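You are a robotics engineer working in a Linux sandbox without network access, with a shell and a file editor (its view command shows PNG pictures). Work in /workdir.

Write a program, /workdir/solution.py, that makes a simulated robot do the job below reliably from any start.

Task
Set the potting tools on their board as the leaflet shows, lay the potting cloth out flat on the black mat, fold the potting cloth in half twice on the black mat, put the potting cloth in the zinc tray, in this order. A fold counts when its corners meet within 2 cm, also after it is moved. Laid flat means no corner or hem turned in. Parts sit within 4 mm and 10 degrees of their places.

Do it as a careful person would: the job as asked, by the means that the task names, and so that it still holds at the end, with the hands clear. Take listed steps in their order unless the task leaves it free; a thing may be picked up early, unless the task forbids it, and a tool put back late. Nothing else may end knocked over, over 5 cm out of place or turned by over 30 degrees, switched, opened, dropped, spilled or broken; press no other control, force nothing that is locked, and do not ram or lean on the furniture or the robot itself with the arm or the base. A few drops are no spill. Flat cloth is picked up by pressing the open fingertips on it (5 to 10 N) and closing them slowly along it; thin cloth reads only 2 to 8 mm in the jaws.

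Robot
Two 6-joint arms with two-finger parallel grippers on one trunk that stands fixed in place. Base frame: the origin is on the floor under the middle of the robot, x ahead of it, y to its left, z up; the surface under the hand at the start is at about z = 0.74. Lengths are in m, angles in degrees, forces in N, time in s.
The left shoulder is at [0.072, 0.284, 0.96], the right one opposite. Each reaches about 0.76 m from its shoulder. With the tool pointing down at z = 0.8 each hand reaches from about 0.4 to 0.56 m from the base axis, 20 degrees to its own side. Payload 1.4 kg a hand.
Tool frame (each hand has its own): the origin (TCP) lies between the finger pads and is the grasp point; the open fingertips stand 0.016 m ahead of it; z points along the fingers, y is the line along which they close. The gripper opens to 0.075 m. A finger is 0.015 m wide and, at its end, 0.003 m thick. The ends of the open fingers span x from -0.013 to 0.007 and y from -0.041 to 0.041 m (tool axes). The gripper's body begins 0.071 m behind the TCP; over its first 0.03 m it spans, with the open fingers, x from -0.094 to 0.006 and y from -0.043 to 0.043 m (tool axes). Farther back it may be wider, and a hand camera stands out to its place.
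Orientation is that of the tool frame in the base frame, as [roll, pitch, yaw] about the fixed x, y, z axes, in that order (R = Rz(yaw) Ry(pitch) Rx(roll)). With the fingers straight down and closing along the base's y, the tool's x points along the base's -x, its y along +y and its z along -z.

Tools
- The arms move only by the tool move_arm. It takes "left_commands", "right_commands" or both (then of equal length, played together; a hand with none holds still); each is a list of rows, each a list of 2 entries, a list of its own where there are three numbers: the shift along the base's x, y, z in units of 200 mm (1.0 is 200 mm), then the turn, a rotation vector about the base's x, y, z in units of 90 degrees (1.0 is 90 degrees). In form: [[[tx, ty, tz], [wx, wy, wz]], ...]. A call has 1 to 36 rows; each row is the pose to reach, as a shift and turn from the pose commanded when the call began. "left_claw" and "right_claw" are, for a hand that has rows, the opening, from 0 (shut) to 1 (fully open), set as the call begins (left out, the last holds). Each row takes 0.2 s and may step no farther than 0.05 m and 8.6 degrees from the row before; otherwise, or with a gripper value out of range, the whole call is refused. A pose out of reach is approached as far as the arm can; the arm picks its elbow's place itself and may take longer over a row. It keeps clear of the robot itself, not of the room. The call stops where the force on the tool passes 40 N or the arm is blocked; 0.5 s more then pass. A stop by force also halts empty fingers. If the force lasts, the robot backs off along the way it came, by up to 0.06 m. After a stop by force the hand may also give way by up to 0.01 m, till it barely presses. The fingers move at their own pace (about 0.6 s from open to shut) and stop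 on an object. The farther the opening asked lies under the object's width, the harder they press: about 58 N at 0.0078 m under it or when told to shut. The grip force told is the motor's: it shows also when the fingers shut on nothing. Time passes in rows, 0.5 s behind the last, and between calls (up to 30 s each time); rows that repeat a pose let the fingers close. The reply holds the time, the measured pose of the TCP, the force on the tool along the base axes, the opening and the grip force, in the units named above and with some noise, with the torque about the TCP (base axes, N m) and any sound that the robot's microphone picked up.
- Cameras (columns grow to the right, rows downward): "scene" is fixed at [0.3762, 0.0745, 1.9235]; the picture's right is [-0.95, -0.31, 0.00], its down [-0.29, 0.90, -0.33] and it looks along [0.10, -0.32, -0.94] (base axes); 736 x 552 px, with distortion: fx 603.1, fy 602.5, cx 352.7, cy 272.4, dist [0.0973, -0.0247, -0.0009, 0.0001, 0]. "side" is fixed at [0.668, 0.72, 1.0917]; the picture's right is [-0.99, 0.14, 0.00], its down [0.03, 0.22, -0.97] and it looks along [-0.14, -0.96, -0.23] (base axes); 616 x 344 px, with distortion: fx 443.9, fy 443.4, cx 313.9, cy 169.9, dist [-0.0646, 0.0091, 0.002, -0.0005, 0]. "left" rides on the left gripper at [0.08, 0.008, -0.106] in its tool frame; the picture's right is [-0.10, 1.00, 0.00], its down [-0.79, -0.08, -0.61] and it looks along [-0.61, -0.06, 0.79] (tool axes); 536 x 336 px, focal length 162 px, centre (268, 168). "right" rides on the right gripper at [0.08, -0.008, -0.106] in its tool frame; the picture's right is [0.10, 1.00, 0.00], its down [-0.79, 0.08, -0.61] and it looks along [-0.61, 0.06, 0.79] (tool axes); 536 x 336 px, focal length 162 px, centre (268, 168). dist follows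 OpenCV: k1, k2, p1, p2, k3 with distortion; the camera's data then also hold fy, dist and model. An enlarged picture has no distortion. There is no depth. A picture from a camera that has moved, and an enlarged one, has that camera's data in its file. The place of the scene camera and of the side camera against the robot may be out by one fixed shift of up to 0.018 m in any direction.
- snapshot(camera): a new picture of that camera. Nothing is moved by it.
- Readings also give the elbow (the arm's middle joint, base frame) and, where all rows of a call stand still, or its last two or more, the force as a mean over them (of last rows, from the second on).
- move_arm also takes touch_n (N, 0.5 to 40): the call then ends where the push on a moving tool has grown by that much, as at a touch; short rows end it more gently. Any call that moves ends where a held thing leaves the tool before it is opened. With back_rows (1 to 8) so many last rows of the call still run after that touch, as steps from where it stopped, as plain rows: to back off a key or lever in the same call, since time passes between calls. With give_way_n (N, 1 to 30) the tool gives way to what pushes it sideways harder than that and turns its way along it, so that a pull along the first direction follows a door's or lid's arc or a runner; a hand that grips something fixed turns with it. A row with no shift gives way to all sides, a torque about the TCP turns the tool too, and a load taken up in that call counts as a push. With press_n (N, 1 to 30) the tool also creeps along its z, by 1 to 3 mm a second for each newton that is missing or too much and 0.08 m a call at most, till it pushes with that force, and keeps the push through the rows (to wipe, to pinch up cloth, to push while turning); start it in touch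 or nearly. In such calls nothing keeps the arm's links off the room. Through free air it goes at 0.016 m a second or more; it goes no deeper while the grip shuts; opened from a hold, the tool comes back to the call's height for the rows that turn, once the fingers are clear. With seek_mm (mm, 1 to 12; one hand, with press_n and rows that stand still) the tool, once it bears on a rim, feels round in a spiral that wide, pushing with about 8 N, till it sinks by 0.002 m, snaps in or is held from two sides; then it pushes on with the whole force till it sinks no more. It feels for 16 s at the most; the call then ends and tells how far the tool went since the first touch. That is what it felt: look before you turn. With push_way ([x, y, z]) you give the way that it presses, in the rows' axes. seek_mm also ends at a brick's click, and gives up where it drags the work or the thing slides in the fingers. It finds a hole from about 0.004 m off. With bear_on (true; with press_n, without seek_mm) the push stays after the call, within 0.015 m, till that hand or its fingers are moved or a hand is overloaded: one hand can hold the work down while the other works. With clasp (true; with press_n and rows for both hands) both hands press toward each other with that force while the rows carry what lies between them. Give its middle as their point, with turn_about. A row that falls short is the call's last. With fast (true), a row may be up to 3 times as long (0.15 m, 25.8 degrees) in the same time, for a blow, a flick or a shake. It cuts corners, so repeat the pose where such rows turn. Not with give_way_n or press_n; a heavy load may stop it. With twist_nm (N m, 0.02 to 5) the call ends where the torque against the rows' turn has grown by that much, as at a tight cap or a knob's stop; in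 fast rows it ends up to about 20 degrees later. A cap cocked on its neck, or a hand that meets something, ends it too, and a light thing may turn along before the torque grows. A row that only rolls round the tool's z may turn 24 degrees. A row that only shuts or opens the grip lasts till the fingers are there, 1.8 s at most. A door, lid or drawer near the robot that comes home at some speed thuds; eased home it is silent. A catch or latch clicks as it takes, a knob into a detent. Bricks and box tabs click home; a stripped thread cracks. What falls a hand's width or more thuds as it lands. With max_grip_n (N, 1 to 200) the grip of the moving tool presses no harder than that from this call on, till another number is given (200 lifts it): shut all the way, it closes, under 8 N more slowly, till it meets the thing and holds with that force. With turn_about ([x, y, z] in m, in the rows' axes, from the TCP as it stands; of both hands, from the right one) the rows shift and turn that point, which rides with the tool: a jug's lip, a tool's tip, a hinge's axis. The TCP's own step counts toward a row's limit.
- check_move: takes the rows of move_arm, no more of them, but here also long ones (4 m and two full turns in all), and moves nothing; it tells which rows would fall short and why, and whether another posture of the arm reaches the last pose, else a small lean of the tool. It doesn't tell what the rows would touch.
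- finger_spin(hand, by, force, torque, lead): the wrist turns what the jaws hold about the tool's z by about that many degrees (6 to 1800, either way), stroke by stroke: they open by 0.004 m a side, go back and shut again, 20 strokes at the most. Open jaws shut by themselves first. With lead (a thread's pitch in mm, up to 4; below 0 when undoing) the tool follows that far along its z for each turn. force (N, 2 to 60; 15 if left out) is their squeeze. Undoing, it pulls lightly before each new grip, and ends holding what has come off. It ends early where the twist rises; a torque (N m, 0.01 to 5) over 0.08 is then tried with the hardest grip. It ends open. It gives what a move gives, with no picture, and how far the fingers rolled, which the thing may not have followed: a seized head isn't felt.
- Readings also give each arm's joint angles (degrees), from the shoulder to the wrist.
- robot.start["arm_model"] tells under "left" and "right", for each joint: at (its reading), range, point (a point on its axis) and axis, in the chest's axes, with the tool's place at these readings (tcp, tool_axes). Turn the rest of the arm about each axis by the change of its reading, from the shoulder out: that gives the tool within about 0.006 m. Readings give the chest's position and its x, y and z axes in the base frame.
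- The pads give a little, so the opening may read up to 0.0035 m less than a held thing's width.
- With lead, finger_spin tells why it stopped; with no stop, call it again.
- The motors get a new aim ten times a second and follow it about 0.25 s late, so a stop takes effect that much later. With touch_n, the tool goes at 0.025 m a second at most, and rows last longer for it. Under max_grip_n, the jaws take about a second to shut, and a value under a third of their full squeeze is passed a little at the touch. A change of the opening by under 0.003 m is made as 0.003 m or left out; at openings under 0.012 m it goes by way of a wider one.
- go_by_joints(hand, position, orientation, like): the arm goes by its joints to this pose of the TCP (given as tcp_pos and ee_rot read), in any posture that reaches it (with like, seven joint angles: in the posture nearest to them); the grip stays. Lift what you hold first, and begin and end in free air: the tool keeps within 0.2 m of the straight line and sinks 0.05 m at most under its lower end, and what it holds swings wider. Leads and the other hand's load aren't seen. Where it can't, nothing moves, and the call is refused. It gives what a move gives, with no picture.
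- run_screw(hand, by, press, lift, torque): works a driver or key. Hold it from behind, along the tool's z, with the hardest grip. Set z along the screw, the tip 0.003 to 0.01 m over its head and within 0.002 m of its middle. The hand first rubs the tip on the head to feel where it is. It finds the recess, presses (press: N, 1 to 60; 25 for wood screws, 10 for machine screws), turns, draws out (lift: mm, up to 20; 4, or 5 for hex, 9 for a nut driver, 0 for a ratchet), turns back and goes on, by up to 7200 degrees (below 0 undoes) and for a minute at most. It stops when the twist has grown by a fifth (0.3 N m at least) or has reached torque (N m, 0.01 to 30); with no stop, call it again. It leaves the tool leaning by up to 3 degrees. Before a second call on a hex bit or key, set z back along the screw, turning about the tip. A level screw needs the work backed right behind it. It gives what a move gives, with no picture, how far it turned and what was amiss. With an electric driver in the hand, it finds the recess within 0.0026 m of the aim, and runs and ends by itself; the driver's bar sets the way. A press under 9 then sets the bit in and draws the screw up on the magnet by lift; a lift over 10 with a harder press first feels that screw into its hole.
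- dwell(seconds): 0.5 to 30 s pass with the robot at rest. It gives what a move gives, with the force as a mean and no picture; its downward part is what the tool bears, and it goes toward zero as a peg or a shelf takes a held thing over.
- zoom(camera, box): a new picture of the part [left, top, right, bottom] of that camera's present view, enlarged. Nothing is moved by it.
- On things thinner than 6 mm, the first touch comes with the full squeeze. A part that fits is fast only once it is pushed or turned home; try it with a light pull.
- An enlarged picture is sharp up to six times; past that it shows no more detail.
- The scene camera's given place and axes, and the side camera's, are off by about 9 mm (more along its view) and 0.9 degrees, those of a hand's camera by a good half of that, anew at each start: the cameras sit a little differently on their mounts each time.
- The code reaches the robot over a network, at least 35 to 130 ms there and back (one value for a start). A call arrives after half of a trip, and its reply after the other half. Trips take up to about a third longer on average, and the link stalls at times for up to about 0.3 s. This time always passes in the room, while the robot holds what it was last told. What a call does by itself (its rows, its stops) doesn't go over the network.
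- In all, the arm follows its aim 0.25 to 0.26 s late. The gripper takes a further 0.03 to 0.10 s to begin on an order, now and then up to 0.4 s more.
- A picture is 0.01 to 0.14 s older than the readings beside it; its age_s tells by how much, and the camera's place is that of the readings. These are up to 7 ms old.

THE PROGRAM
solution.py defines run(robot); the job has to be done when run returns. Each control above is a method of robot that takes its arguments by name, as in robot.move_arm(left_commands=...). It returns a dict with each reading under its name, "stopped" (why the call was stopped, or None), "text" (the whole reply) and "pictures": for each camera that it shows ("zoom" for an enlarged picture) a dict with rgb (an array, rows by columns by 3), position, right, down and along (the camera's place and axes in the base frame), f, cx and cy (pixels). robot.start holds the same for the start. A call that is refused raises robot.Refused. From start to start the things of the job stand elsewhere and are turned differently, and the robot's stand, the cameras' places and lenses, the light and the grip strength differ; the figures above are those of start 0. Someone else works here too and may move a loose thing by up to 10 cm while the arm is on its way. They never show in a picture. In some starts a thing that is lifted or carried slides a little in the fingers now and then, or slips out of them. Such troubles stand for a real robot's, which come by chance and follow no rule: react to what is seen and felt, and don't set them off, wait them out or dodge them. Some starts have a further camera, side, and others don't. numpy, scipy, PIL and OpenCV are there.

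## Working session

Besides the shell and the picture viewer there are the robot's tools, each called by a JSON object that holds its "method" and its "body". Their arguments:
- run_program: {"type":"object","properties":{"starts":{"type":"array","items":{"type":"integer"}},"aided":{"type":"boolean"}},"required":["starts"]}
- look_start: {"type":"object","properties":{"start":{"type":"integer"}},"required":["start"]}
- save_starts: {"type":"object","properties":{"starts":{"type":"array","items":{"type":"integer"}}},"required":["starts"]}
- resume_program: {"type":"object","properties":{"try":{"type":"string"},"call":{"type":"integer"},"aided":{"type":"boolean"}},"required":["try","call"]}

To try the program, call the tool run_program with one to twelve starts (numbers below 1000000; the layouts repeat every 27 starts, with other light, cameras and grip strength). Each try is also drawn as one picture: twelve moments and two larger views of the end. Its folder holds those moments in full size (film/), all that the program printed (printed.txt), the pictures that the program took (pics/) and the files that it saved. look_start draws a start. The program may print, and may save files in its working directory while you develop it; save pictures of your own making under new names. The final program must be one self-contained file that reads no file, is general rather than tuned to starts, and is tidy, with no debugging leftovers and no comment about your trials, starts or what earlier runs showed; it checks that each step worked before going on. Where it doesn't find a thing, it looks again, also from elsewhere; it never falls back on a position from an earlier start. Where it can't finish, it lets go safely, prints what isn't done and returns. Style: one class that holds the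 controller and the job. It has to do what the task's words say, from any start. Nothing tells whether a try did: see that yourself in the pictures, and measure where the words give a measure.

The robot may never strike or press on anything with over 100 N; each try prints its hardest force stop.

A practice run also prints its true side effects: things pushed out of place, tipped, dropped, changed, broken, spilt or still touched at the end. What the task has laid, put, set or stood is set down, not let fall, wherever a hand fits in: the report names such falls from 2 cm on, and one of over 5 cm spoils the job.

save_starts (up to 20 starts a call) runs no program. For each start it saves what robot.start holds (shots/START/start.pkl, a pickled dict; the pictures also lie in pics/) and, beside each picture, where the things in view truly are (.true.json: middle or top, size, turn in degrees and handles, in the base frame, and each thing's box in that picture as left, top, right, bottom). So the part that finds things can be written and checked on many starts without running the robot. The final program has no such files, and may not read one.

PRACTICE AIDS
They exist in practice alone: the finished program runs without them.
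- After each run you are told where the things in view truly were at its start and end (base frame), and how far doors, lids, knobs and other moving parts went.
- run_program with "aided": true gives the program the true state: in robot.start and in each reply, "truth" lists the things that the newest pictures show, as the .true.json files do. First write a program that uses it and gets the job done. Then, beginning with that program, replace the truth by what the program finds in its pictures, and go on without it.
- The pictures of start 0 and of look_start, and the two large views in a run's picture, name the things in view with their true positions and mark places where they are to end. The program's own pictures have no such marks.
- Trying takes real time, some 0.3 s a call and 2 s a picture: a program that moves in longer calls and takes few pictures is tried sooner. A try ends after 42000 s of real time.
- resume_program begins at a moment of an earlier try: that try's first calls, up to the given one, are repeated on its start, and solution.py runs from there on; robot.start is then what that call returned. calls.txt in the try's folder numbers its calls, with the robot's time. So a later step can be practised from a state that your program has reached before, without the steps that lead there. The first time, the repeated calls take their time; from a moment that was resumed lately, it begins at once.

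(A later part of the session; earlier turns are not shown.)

{"method": "run_program", "body": {"starts": [17,18,21,24], "aided": true}}

```text
start 17: the program ran to its end; ended at 1001 s after 567 calls; force stops 0; side effects: none; picture: runs/055_start17/film.png
truly, at the start (base frame, m): tool board middle [0.461, 0.298, 0.751], turned -112.0 degrees; red mini spade middle [0.61, -0.527, 0.753], turned 103.0 degrees; yellow mini rake middle [0.453, -0.564, 0.754], turned 103.0 degrees; blue mini brush middle [0.663, -0.517, 0.753], turned 103.0 degrees; purple mini dibber middle [0.505, -0.552, 0.753], turned 103.0 degrees; white mini fork middle [0.558, -0.538, 0.753], turned 103.0 degrees; squeeze bottle middle [0.565, -0.403, 0.807], turned 13.0 degrees; air blower middle [0.637, -0.387, 0.8], turned 13.0 degrees; sealed powder tub middle [0.493, -0.42, 0.767], turned 13.0 degrees; twine spool middle [0.421, -0.436, 0.769], turned 13.0 degrees; potting cloth middle [0.507, -0.035, 0.765], its own corners [[0.425, 0.06, 0.743], [0.491, -0.026, 0.743], [0.563, -0.165, 0.743], [0.447, 0.042, 0.751]], 19% lying open; black mat top [0.486, -0.05, 0.742], turned -90.0 degrees; kit tray top [0.548, -0.494, 0.744], turned 13.0 degrees; zinc tray middle [0.548, -0.494, 0.748], turned 13.0 degrees
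truly, at the end (base frame, m): tool board middle [0.471, 0.312, 0.751], turned -114.0 degrees; red mini spade middle [0.61, -0.527, 0.753], turned 103.0 degrees; yellow mini rake middle [0.453, -0.564, 0.754], turned 103.0 degrees; blue mini brush middle [0.663, -0.517, 0.753], turned 103.0 degrees; purple mini dibber middle [0.505, -0.552, 0.753], turned 103.0 degrees; white mini fork middle [0.558, -0.538, 0.753], turned 103.0 degrees; squeeze bottle middle [0.565, -0.403, 0.807], turned 13.0 degrees; air blower middle [0.637, -0.387, 0.8], turned 13.0 degrees; sealed powder tub middle [0.493, -0.42, 0.767], turned 13.0 degrees; twine spool middle [0.421, -0.436, 0.769], turned 13.0 degrees; potting cloth middle [0.446, -0.069, 0.744], its own corners [[0.273, 0.137, 0.743], [0.249, -0.238, 0.741], [0.62, -0.268, 0.746], [0.632, 0.077, 0.757]], 98% lying open; black mat top [0.486, -0.05, 0.742], turned -90.0 degrees; kit tray top [0.548, -0.494, 0.744], turned 13.0 degrees

start 18: the program ran to its end; ended at 1000 s after 554 calls; force stops 0; side effects: potting cloth is still touched; picture: runs/055_start18/film.png
truly, at the start (base frame, m): tool board middle [0.394, 0.494, 0.75], turned 87.0 degrees; red mini spade middle [0.426, -0.37, 0.753], turned 89.0 degrees; yellow mini rake middle [0.264, -0.369, 0.754], turned 89.0 degrees; blue mini brush middle [0.48, -0.372, 0.753], turned 89.0 degrees; purple mini dibber middle [0.318, -0.37, 0.753], turned 89.0 degrees; white mini fork middle [0.372, -0.369, 0.753], turned 89.0 degrees; squeeze bottle middle [0.411, -0.239, 0.807], turned -1.0 degrees; air blower middle [0.484, -0.24, 0.8], turned -1.0 degrees; sealed powder tub middle [0.337, -0.238, 0.767], turned -1.0 degrees; twine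 spool middle [0.263, -0.237, 0.769], turned -1.0 degrees; potting cloth middle [0.454, 0.105, 0.769], its own corners [[0.371, 0.161, 0.763], [0.446, 0.096, 0.743], [0.565, 0.02, 0.743], [0.392, 0.13, 0.783]], 17% lying open; black mat top [0.386, 0.15, 0.742], turned -90.0 degrees; kit tray top [0.373, -0.324, 0.744], turned -1.0 degrees; zinc tray middle [0.373, -0.324, 0.748], turned -1.0 degrees
truly, at the end (base frame, m): tool board middle [0.394, 0.494, 0.75], turned 87.0 degrees; red mini spade middle [0.426, -0.37, 0.753], turned 89.0 degrees; yellow mini rake middle [0.264, -0.369, 0.754], turned 89.0 degrees; blue mini brush middle [0.48, -0.372, 0.753], turned 89.0 degrees; purple mini dibber middle [0.318, -0.37, 0.753], turned 89.0 degrees; white mini fork middle [0.372, -0.369, 0.753], turned 89.0 degrees; squeeze bottle middle [0.411, -0.239, 0.807], turned -1.0 degrees; air blower middle [0.484, -0.24, 0.8], turned -1.0 degrees; sealed powder tub middle [0.337, -0.238, 0.767], turned -1.0 degrees; twine spool middle [0.263, -0.237, 0.769], turned -1.0 degrees; potting cloth middle [0.386, 0.125, 0.744], its own corners [[0.257, 0.303, 0.743], [0.244, -0.064, 0.743], [0.583, -0.049, 0.743], [0.551, 0.321, 0.746]], 89% lying open; black mat top [0.386, 0.15, 0.742], turned -90.0 degrees; kit tray top [0.373, -0.324, 0.744], turned -1.0 degrees; leaflet middle [0.725, 0.518, 0.873], turned -89.0 degrees

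start 21: the program ran to its end; ended at 1001 s after 579 calls; force stops 0; side effects: none; picture: runs/055_start21/film.png
truly, at the start (base frame, m): tool board middle [0.483, 0.59, 0.751], turned -177.0 degrees; red mini spade middle [0.523, -0.248, 0.753], turned 90.0 degrees; yellow mini rake middle [0.361, -0.25, 0.754], turned 90.0 degrees; blue mini brush middle [0.577, -0.25, 0.753], turned 90.0 degrees; purple mini dibber middle [0.415, -0.25, 0.753], turned 90.0 degrees; white mini fork middle [0.469, -0.248, 0.753], turned 90.0 degrees; squeeze bottle middle [0.505, -0.118, 0.807], turned 0.0 degrees; air blower middle [0.579, -0.117, 0.8], turned 0.0 degrees; sealed powder tub middle [0.431, -0.118, 0.767], turned 0.0 degrees; twine spool middle [0.357, -0.119, 0.769], turned 0.0 degrees; potting cloth middle [0.398, 0.185, 0.767], its own corners [[0.29, 0.256, 0.743], [0.379, 0.18, 0.743], [0.498, 0.078, 0.743], [0.345, 0.243, 0.762]], 19% lying open; black mat top [0.436, 0.2, 0.742], turned -90.0 degrees; kit tray top [0.468, -0.203, 0.744], turned 0.0 degrees; zinc tray middle [0.468, -0.203, 0.748], turned 0.0 degrees
truly, at the end (base frame, m): tool board middle [0.483, 0.59, 0.751], turned -177.0 degrees; red mini spade middle [0.523, -0.248, 0.753], turned 90.0 degrees; yellow mini rake middle [0.361, -0.25, 0.754], turned 90.0 degrees; blue mini brush middle [0.577, -0.25, 0.753], turned 90.0 degrees; purple mini dibber middle [0.415, -0.25, 0.753], turned 90.0 degrees; white mini fork middle [0.469, -0.248, 0.753], turned 90.0 degrees; squeeze bottle middle [0.505, -0.118, 0.807], turned 0.0 degrees; air blower middle [0.579, -0.117, 0.8], turned 0.0 degrees; sealed powder tub middle [0.431, -0.118, 0.767], turned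 0.0 degrees; twine spool middle [0.357, -0.119, 0.769], turned 0.0 degrees; potting cloth middle [0.43, 0.221, 0.744], its own corners [[0.635, 0.386, 0.746], [0.577, 0.015, 0.743], [0.262, 0.058, 0.743], [0.302, 0.414, 0.743]], 89% lying open; black mat top [0.436, 0.2, 0.742], turned -90.0 degrees; kit tray top [0.468, -0.203, 0.744], turned 0.0 degrees

start 24: the program ran to its end; ended at 1002 s after 560 calls; force stops 0; side effects: potting cloth is still touched; picture: runs/055_start24/film.png
truly, at the start (base frame, m): tool board middle [0.358, 0.545, 0.751], turned -22.0 degrees; red mini spade middle [0.493, -0.239, 0.753], turned -174.0 degrees; yellow mini rake middle [0.51, -0.4, 0.754], turned -174.0 degrees; blue mini brush middle [0.49, -0.185, 0.753], turned -174.0 degrees; purple mini dibber middle [0.505, -0.347, 0.753], turned -174.0 degrees; white mini fork middle [0.498, -0.293, 0.753], turned -174.0 degrees; squeeze bottle middle [0.365, -0.269, 0.807], turned 96.0 degrees; air blower middle [0.358, -0.195, 0.8], turned 96.0 degrees; sealed powder tub middle [0.372, -0.343, 0.767], turned 96.0 degrees; twine spool middle [0.38, -0.416, 0.769], turned 96.0 degrees; potting cloth middle [0.471, 0.133, 0.773], its own corners [[0.371, 0.185, 0.749], [0.467, 0.125, 0.743], [0.583, 0.063, 0.743], [0.389, 0.17, 0.781]], 16% lying open; black mat top [0.386, 0.15, 0.742], turned -90.0 degrees; kit tray top [0.453, -0.297, 0.744], turned 96.0 degrees; zinc tray middle [0.453, -0.297, 0.748], turned 96.0 degrees
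truly, at the end (base frame, m): tool board middle [0.366, 0.559, 0.751], turned -23.0 degrees; red mini spade middle [0.493, -0.239, 0.753], turned -174.0 degrees; yellow mini rake middle [0.51, -0.4, 0.754], turned -174.0 degrees; blue mini brush middle [0.49, -0.185, 0.753], turned -174.0 degrees; purple mini dibber middle [0.505, -0.347, 0.753], turned -174.0 degrees; white mini fork middle [0.498, -0.293, 0.753], turned -174.0 degrees; squeeze bottle middle [0.365, -0.269, 0.807], turned 96.0 degrees; air blower middle [0.358, -0.195, 0.8], turned 96.0 degrees; sealed powder tub middle [0.372, -0.343, 0.767], turned 96.0 degrees; twine spool middle [0.38, -0.416, 0.769], turned 96.0 degrees; potting cloth middle [0.505, 0.134, 0.75], its own corners [[0.388, 0.059, 0.744], [0.551, -0.045, 0.748], [0.355, 0.225, 0.743], [0.532, 0.349, 0.742]], 46% lying open; black mat top [0.386, 0.15, 0.742], turned -90.0 degrees; kit tray top [0.453, -0.297, 0.744], turned 96.0 degrees; zinc tray middle [0.453, -0.297, 0.748], turned 96.0 degrees; leaflet middle [0.724, 0.539, 0.873], turned -88.0 degrees
```

```bash
cd /workdir; python seq.py runs/055_start*; python t85.py 7 280 $(ls runs/055_start17/v_*_round.pkl | head -14) $(ls runs/055_start18/v_*_round.pkl | head -14)
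```

```text
055_start17  [begin 116]|.19(0.0,0.0)s18|.22(0.8,0.0)|.30(1.0,0.0)s31|.44(0.8,1.0)s47|.50(1.0,0.6)s33|.82(1.0,1.0)s36~73~60~77~57~53~57~45~48~57~46~46~54|.87(1.0,1.0)s36|.76(1.0,1.0)s36~69~31~27~36~18~18~24~14
055_start18  [begin 82]|.17(0.0,1.0)s26|.39(1.0,1.0)|.29(1.0,0.0)s28|.49(1.0,1.0)s35|.79(1.0,1.0)s36|.78(1.0,1.0)s34|.72(1.0,1.0)s35|.80(1.0,1.0)s35|.79(1.0,1.0)s34|.50(0.8)|.36(1.0,0.9)s26|.36(1.0,1.0)s43|.69(1.0,0.9)s33~63~49~52~39~40
055_start21  [begin 91]|.18(0.0,0.7)s34|.47(1.0,1.0)s18|.70(1.0,1.0)s18|.71(1.0,1.0)s34|.62(1.0,1.0)s35~61~45~35~45~34~29~41~23~22~40~28~22~37|.94(1.0,1.0)s35~69~39~44~46~48~42~45|.91(1.0,1.0)s35|.76(1.0,1.0)s35~71
055_start24  [begin 110]|.15(0.5,0.0)s18|.39(1.0,1.0)s34|.76(1.0,1.0)s35~72~45~47~38~37~36~37~45~38~35~36|.92(1.0,1.0)s35|.80(1.0,1.0)s36|.69(1.0,1.0)s35|.76(1.0,1.0)s34|.76(1.0,1.0)s36|.75(1.0)|.47(1.0,1.0)s42
```

View /workdir/tmp/m.png

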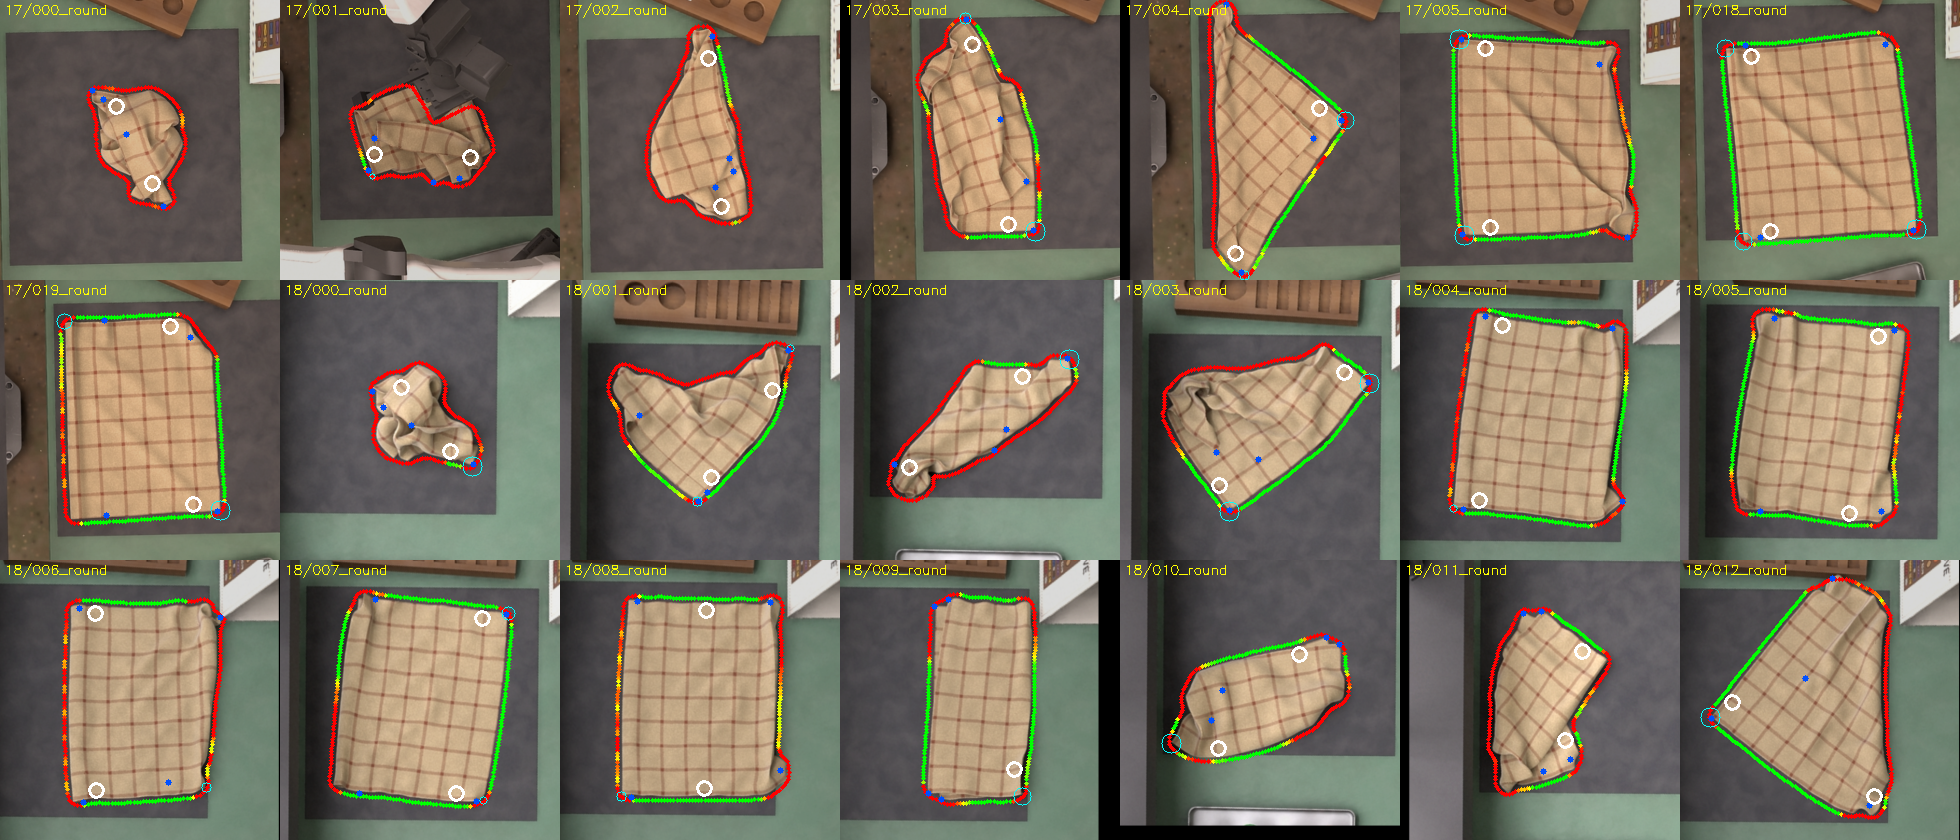

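```bash
cd /workdir && grep -h "SMOOTH\|stroke\|lay way" runs/055_start24/dev.txt | sed -n 3,26p | sed 's/\[array.*//; s/ \[\[.*//; s/share//; s/open.*z / z/' | cut -c1-150; python t85.py 7 280 $(ls runs/055_start24/v_*.pkl | sed -n '3,8p;14,18p') $(ls runs/055_start21/v_*.pkl | sed -n '5,8p;12p;15p;18p;20p;28,29p')
```

```text
   lay way 170 cost 0.12 8.6 drag 0.07 len 0.32 
SMOOTH 003_smooth  0.859 flaw 72 astray 58 [1, 2, 3, 16] [5, 0, 6, 7] [72, -5, 39, 2] [46, 28]  z[7, 1, 1, 1] t 323
   stroke right [78. -8.  0.] 0
SMOOTH 004_smooth  0.896 flaw 45 astray 72 [7, 2, 3, 2] [2, 1, 5, 2] [45, -3, 38, 3] [39, 18]  z[1, 1, 1, 1] t 346
   stroke right [-65.   1.   0.] 0
SMOOTH 005_smooth  0.901 flaw 47 astray 54 [8, 1, 2, 5] [3, 0, 4, 5] [34, -2, 47, 3] [25, 32]  z[4, 1, 0, 1] t 369
   stroke left [-45.  32.   0.] 0
SMOOTH 006_smooth  0.903 flaw 38 astray 46 [4, 3, 2, 7] [2, 1, 1, 7] [38, -1, 34, -1] [30, 18]  z[1, 1, 1, 1] t 392
   stroke left [34. 24.  0.] 0
SMOOTH 007_smooth  0.925 flaw 37 astray 35 [2, 2, 2, 8] [3, 1, 0, 7] [37, -5, 22, -1] [24, 13]  z[1, 1, 1, 1] t 413
   stroke left [-20. -30.   0.] 0
SMOOTH 008_smooth  0.915 flaw 36 astray 40 [3, 2, 2, 2] [3, 1, 0, 5] [36, -3, 35, 1] [21, 26]  z[1, 1, 1, 1] t 435
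   stroke right [49. -1.  0.] 0
SMOOTH 009_smooth  0.907 flaw 37 astray 30 [2, 2, 2, 5] [2, 2, 0, 3] [37, -2, 37, 0] [30, 19]  z[1, 1, 1, 1] t 457
   stroke left [-33.  18.   0.] 0
SMOOTH 010_smooth  0.913 flaw 45 astray 30 [3, 2, 2, 5] [2, 0, 3, 8] [45, -3, 24, 0] [38, 8]  z[1, 1, 1, 1] t 479
   stroke left [28. 26.  0.] 0
SMOOTH 011_smooth  0.940 flaw 38 astray 41 [2, 2, 3, 5] [3, 2, 0, 9] [38, -5, 10, -4] [23, 5]  z[1, 1, 1, 1] t 498
   stroke right [-48. -16.   0.] 0
SMOOTH 012_smooth  0.929 flaw 35 astray 30 [3, 2, 3, 4] [4, 2, 1, 9] [35, -4, 23, -4] [20, 14]  z[1, 1, 1, 1] t 521
   stroke right [37. -1.  0.] 0
SMOOTH 013_smooth  0.925 flaw 36 astray 36 [3, 2, 3, 7] [2, 2, 1, 11] [36, -4, 18, -2] [28, 6]  z[1, 1, 1, 1] t 545
   lay way 0 cost 0.10 7.0 drag 0.035 len 0.32 
   lay way 0 cost 0.10 8.2 drag 0.035 len 0.32 
```

View /workdir/tmp/m.png

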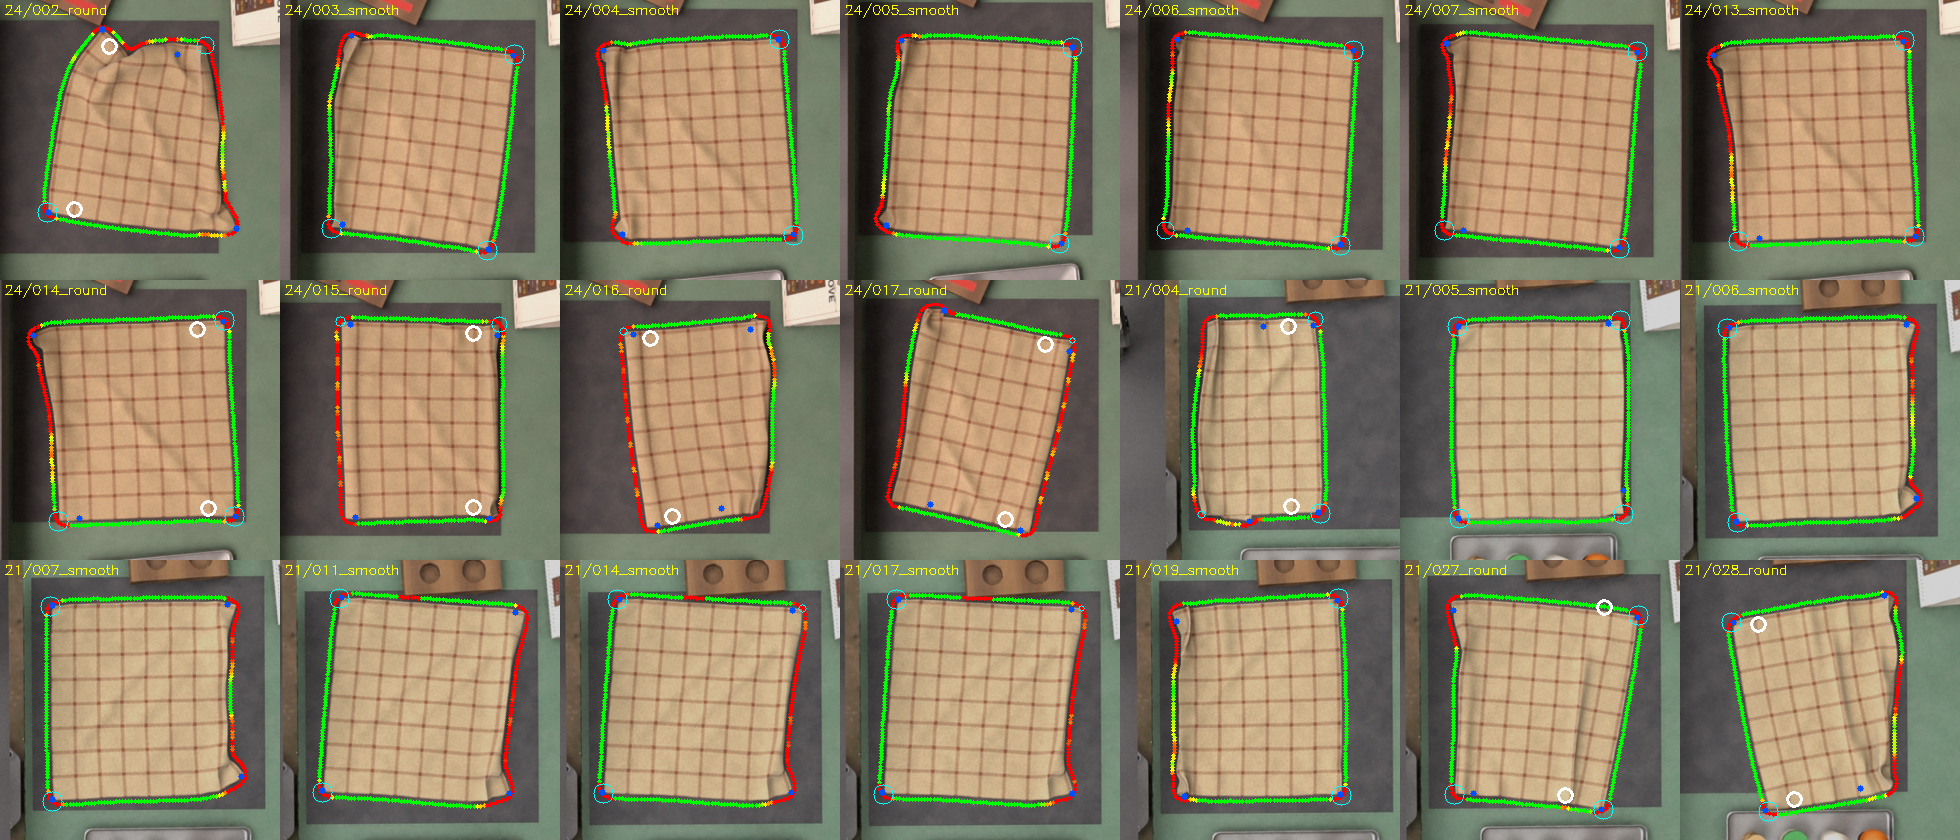

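```bash
cd /workdir
cat > ch.py <<'E'
import numpy as np,cv2
from PIL import Image
a=.0235;g=9.81
PAR=[(k,mu) for k in(.2,.45,.9) for mu in(.5,1.)]
K=np.array([p[0] for p in PAR])[:,None]*g*a;MU=np.array([p[1] for p in PAR])[:,None]
class Chain:
    def __init__(s,apex=2,z=.37,rest=.96):
        s.apex=apex;i=np.arange(17);X=np.stack([np.sign(apex-i)*.002*np.minimum(abs(apex-i),1),z-a*abs(i-apex)],1);s.X=np.tile(X,(len(PAR),1,1));s.V=0*s.X
        s.rest=np.zeros((len(PAR),15));s.th=None;s.th=s.angles()[0];s.rest[:,apex-1]=rest*np.sign(s.th[0,apex-1]);s.p=s.X[:,apex].copy();s.shots=[]
    def angles(s):
        E=np.diff(s.X,axis=1);h=np.arctan2(E[...,1],E[...,0]);t=np.diff(h,axis=1)
        ref=0 if s.th is None else s.th;return ref+(t-ref+np.pi)%(2*np.pi)-np.pi,E
    def step(s,dt,held):
        s.th,E=s.angles();s.rest=np.clip(s.rest,s.th-2.18,s.th+2.18);M=K*(s.th-s.rest)+30*K*np.sign(s.th)*np.maximum(abs(s.th)-3.05,0)
        L=np.linalg.norm(E,axis=2,keepdims=True);U=E/L;N=np.stack([-U[...,1],U[...,0]],-1)
        Mp=np.pad(M,((0,0),(1,1)));f=N*((Mp[:,1:]-Mp[:,:-1])[...,None]/L)-U*(3e5*(L-a)+200*(np.diff(s.V,axis=1)*U).sum(2,keepdims=True))
        F=np.zeros_like(s.X);F[:,1:]+=f;F[:,:-1]-=f;F[...,1]-=g;s.V+=dt*(F-6*s.V)
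        pen=np.maximum(-(s.X[...,1]/dt+s.V[...,1]),0);s.V[...,1]+=pen;s.V[...,0]-=np.clip(s.V[...,0],-MU*pen,MU*pen)
        if held is not None: s.V[:,held]=(s.p-s.X[:,held])/dt
        s.X+=dt*s.V
    def go(s,dx,z=None,v=.12,node=None):
        node=s.apex if node is None else node;p0=s.X[:,node].copy();p1=p0+[dx,0]
        if z is not None: p1[:,1]=z
        n=int(np.linalg.norm(p1-p0,axis=1).max()/v/1e-3)+1
        for i in range(n): s.p=p0+(p1-p0)*(i+1)/n;s.step(1e-3,node)
    def wait(s,t,held=True):
        for i in range(int(t/1e-3)): s.step(1e-3,s.apex if held else None)
    def shot(s): s.shots.append(s.X.copy())
    def res(s): return ' '.join('%3d%s%s'%((x[:,0].max()-x[:,0].min())*1e3,'F' if x[0,0]<x[:,0].max()-.003 else ' ','T' if x[-1,0]>x[:,0].min()+.003 else ' ') for x in s.X)
E
cat > /tmp/t.py <<'E'
exec(open('ch.py').read());import copy
c=Chain();c.wait(.5);c.go(0,.345);c.go(.1,.29);c.go(.215,.075);c.wait(.4);print(PAR)
for back in(0,.015,.025,.035,.045):
  for low in(.03,.02,.012):
    d=copy.deepcopy(c);d.go(0,.055);d.go(-back,low,.05);r1=d.res();d.go(back+.04,v=.06);d.wait(.5,False);print('back',back,'apex',low,r1,'|',d.res())
for z in(.075,.06,.05):
    d=copy.deepcopy(c);d.go(.075-z,z);d.wait(.3);d.wait(.6,False);print('air',z,d.res())
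E
python /tmp/t.py
```

```text
[(0.2, 0.5), (0.2, 1.0), (0.45, 0.5), (0.45, 1.0), (0.9, 0.5), (0.9, 1.0)]
back 0 apex 0.03 322F  326F  323F  331F  324   329F  | 323F  323F  323F  321F  329F  326F 
back 0 apex 0.02 325F  329F  325F  333F  325   330F  | 321F  318F  322F  322F  335F  328F 
back 0 apex 0.012 324F  329F  323F  331F  346   328F  | 348F  349F  348F  349F  375   349F 
back 0.015 apex 0.03 309F  313F  309   317   322   320   | 323F  324F  323F  323F  375   323F 
back 0.015 apex 0.02 310F  314F  309   317   328   323   | 322F  319F  322F  322F  375   327F 
back 0.015 apex 0.012 307   311   310   317   332   325   | 329F  329F  328F  349F  374   331  
back 0.025 apex 0.03 301   305   305   311   311   315   | 318F  318F  323F  323F  375   324F 
back 0.025 apex 0.02 304   308   306   313   317   318   | 322F  322F  323F  323F  375   323F 
back 0.025 apex 0.012 305   309   315   314   318   326   | 329F  329F  359   329F  374   332  
back 0.035 apex 0.03 297   301   297   307   304   307   | 319F  322F  323F  323F  375   324F 
back 0.035 apex 0.02 301   305   301   311   308   312   | 323F  324F  322F  323F  375   322F 
back 0.035 apex 0.012 303   307   301   312   308   313   | 329F  329F  352   329F  374   332  
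back 0.045 apex 0.03 289   294   292   296   294   299   | 322F  321F  375   323F  375   324F 
back 0.045 apex 0.02 293   297   292   299   298   304   | 321F  322F  375   323F  375   322F 
back 0.045 apex 0.012 292   296   292   301   298   303   | 329F  329F  355   329F  374   332  
air 0.075 337F  339F  343F  347F  345F  348F 
air 0.06 335F  340F  343F  346F  340F  338F 
air 0.05 339F  343F  344F  348F  346F  339F 
```

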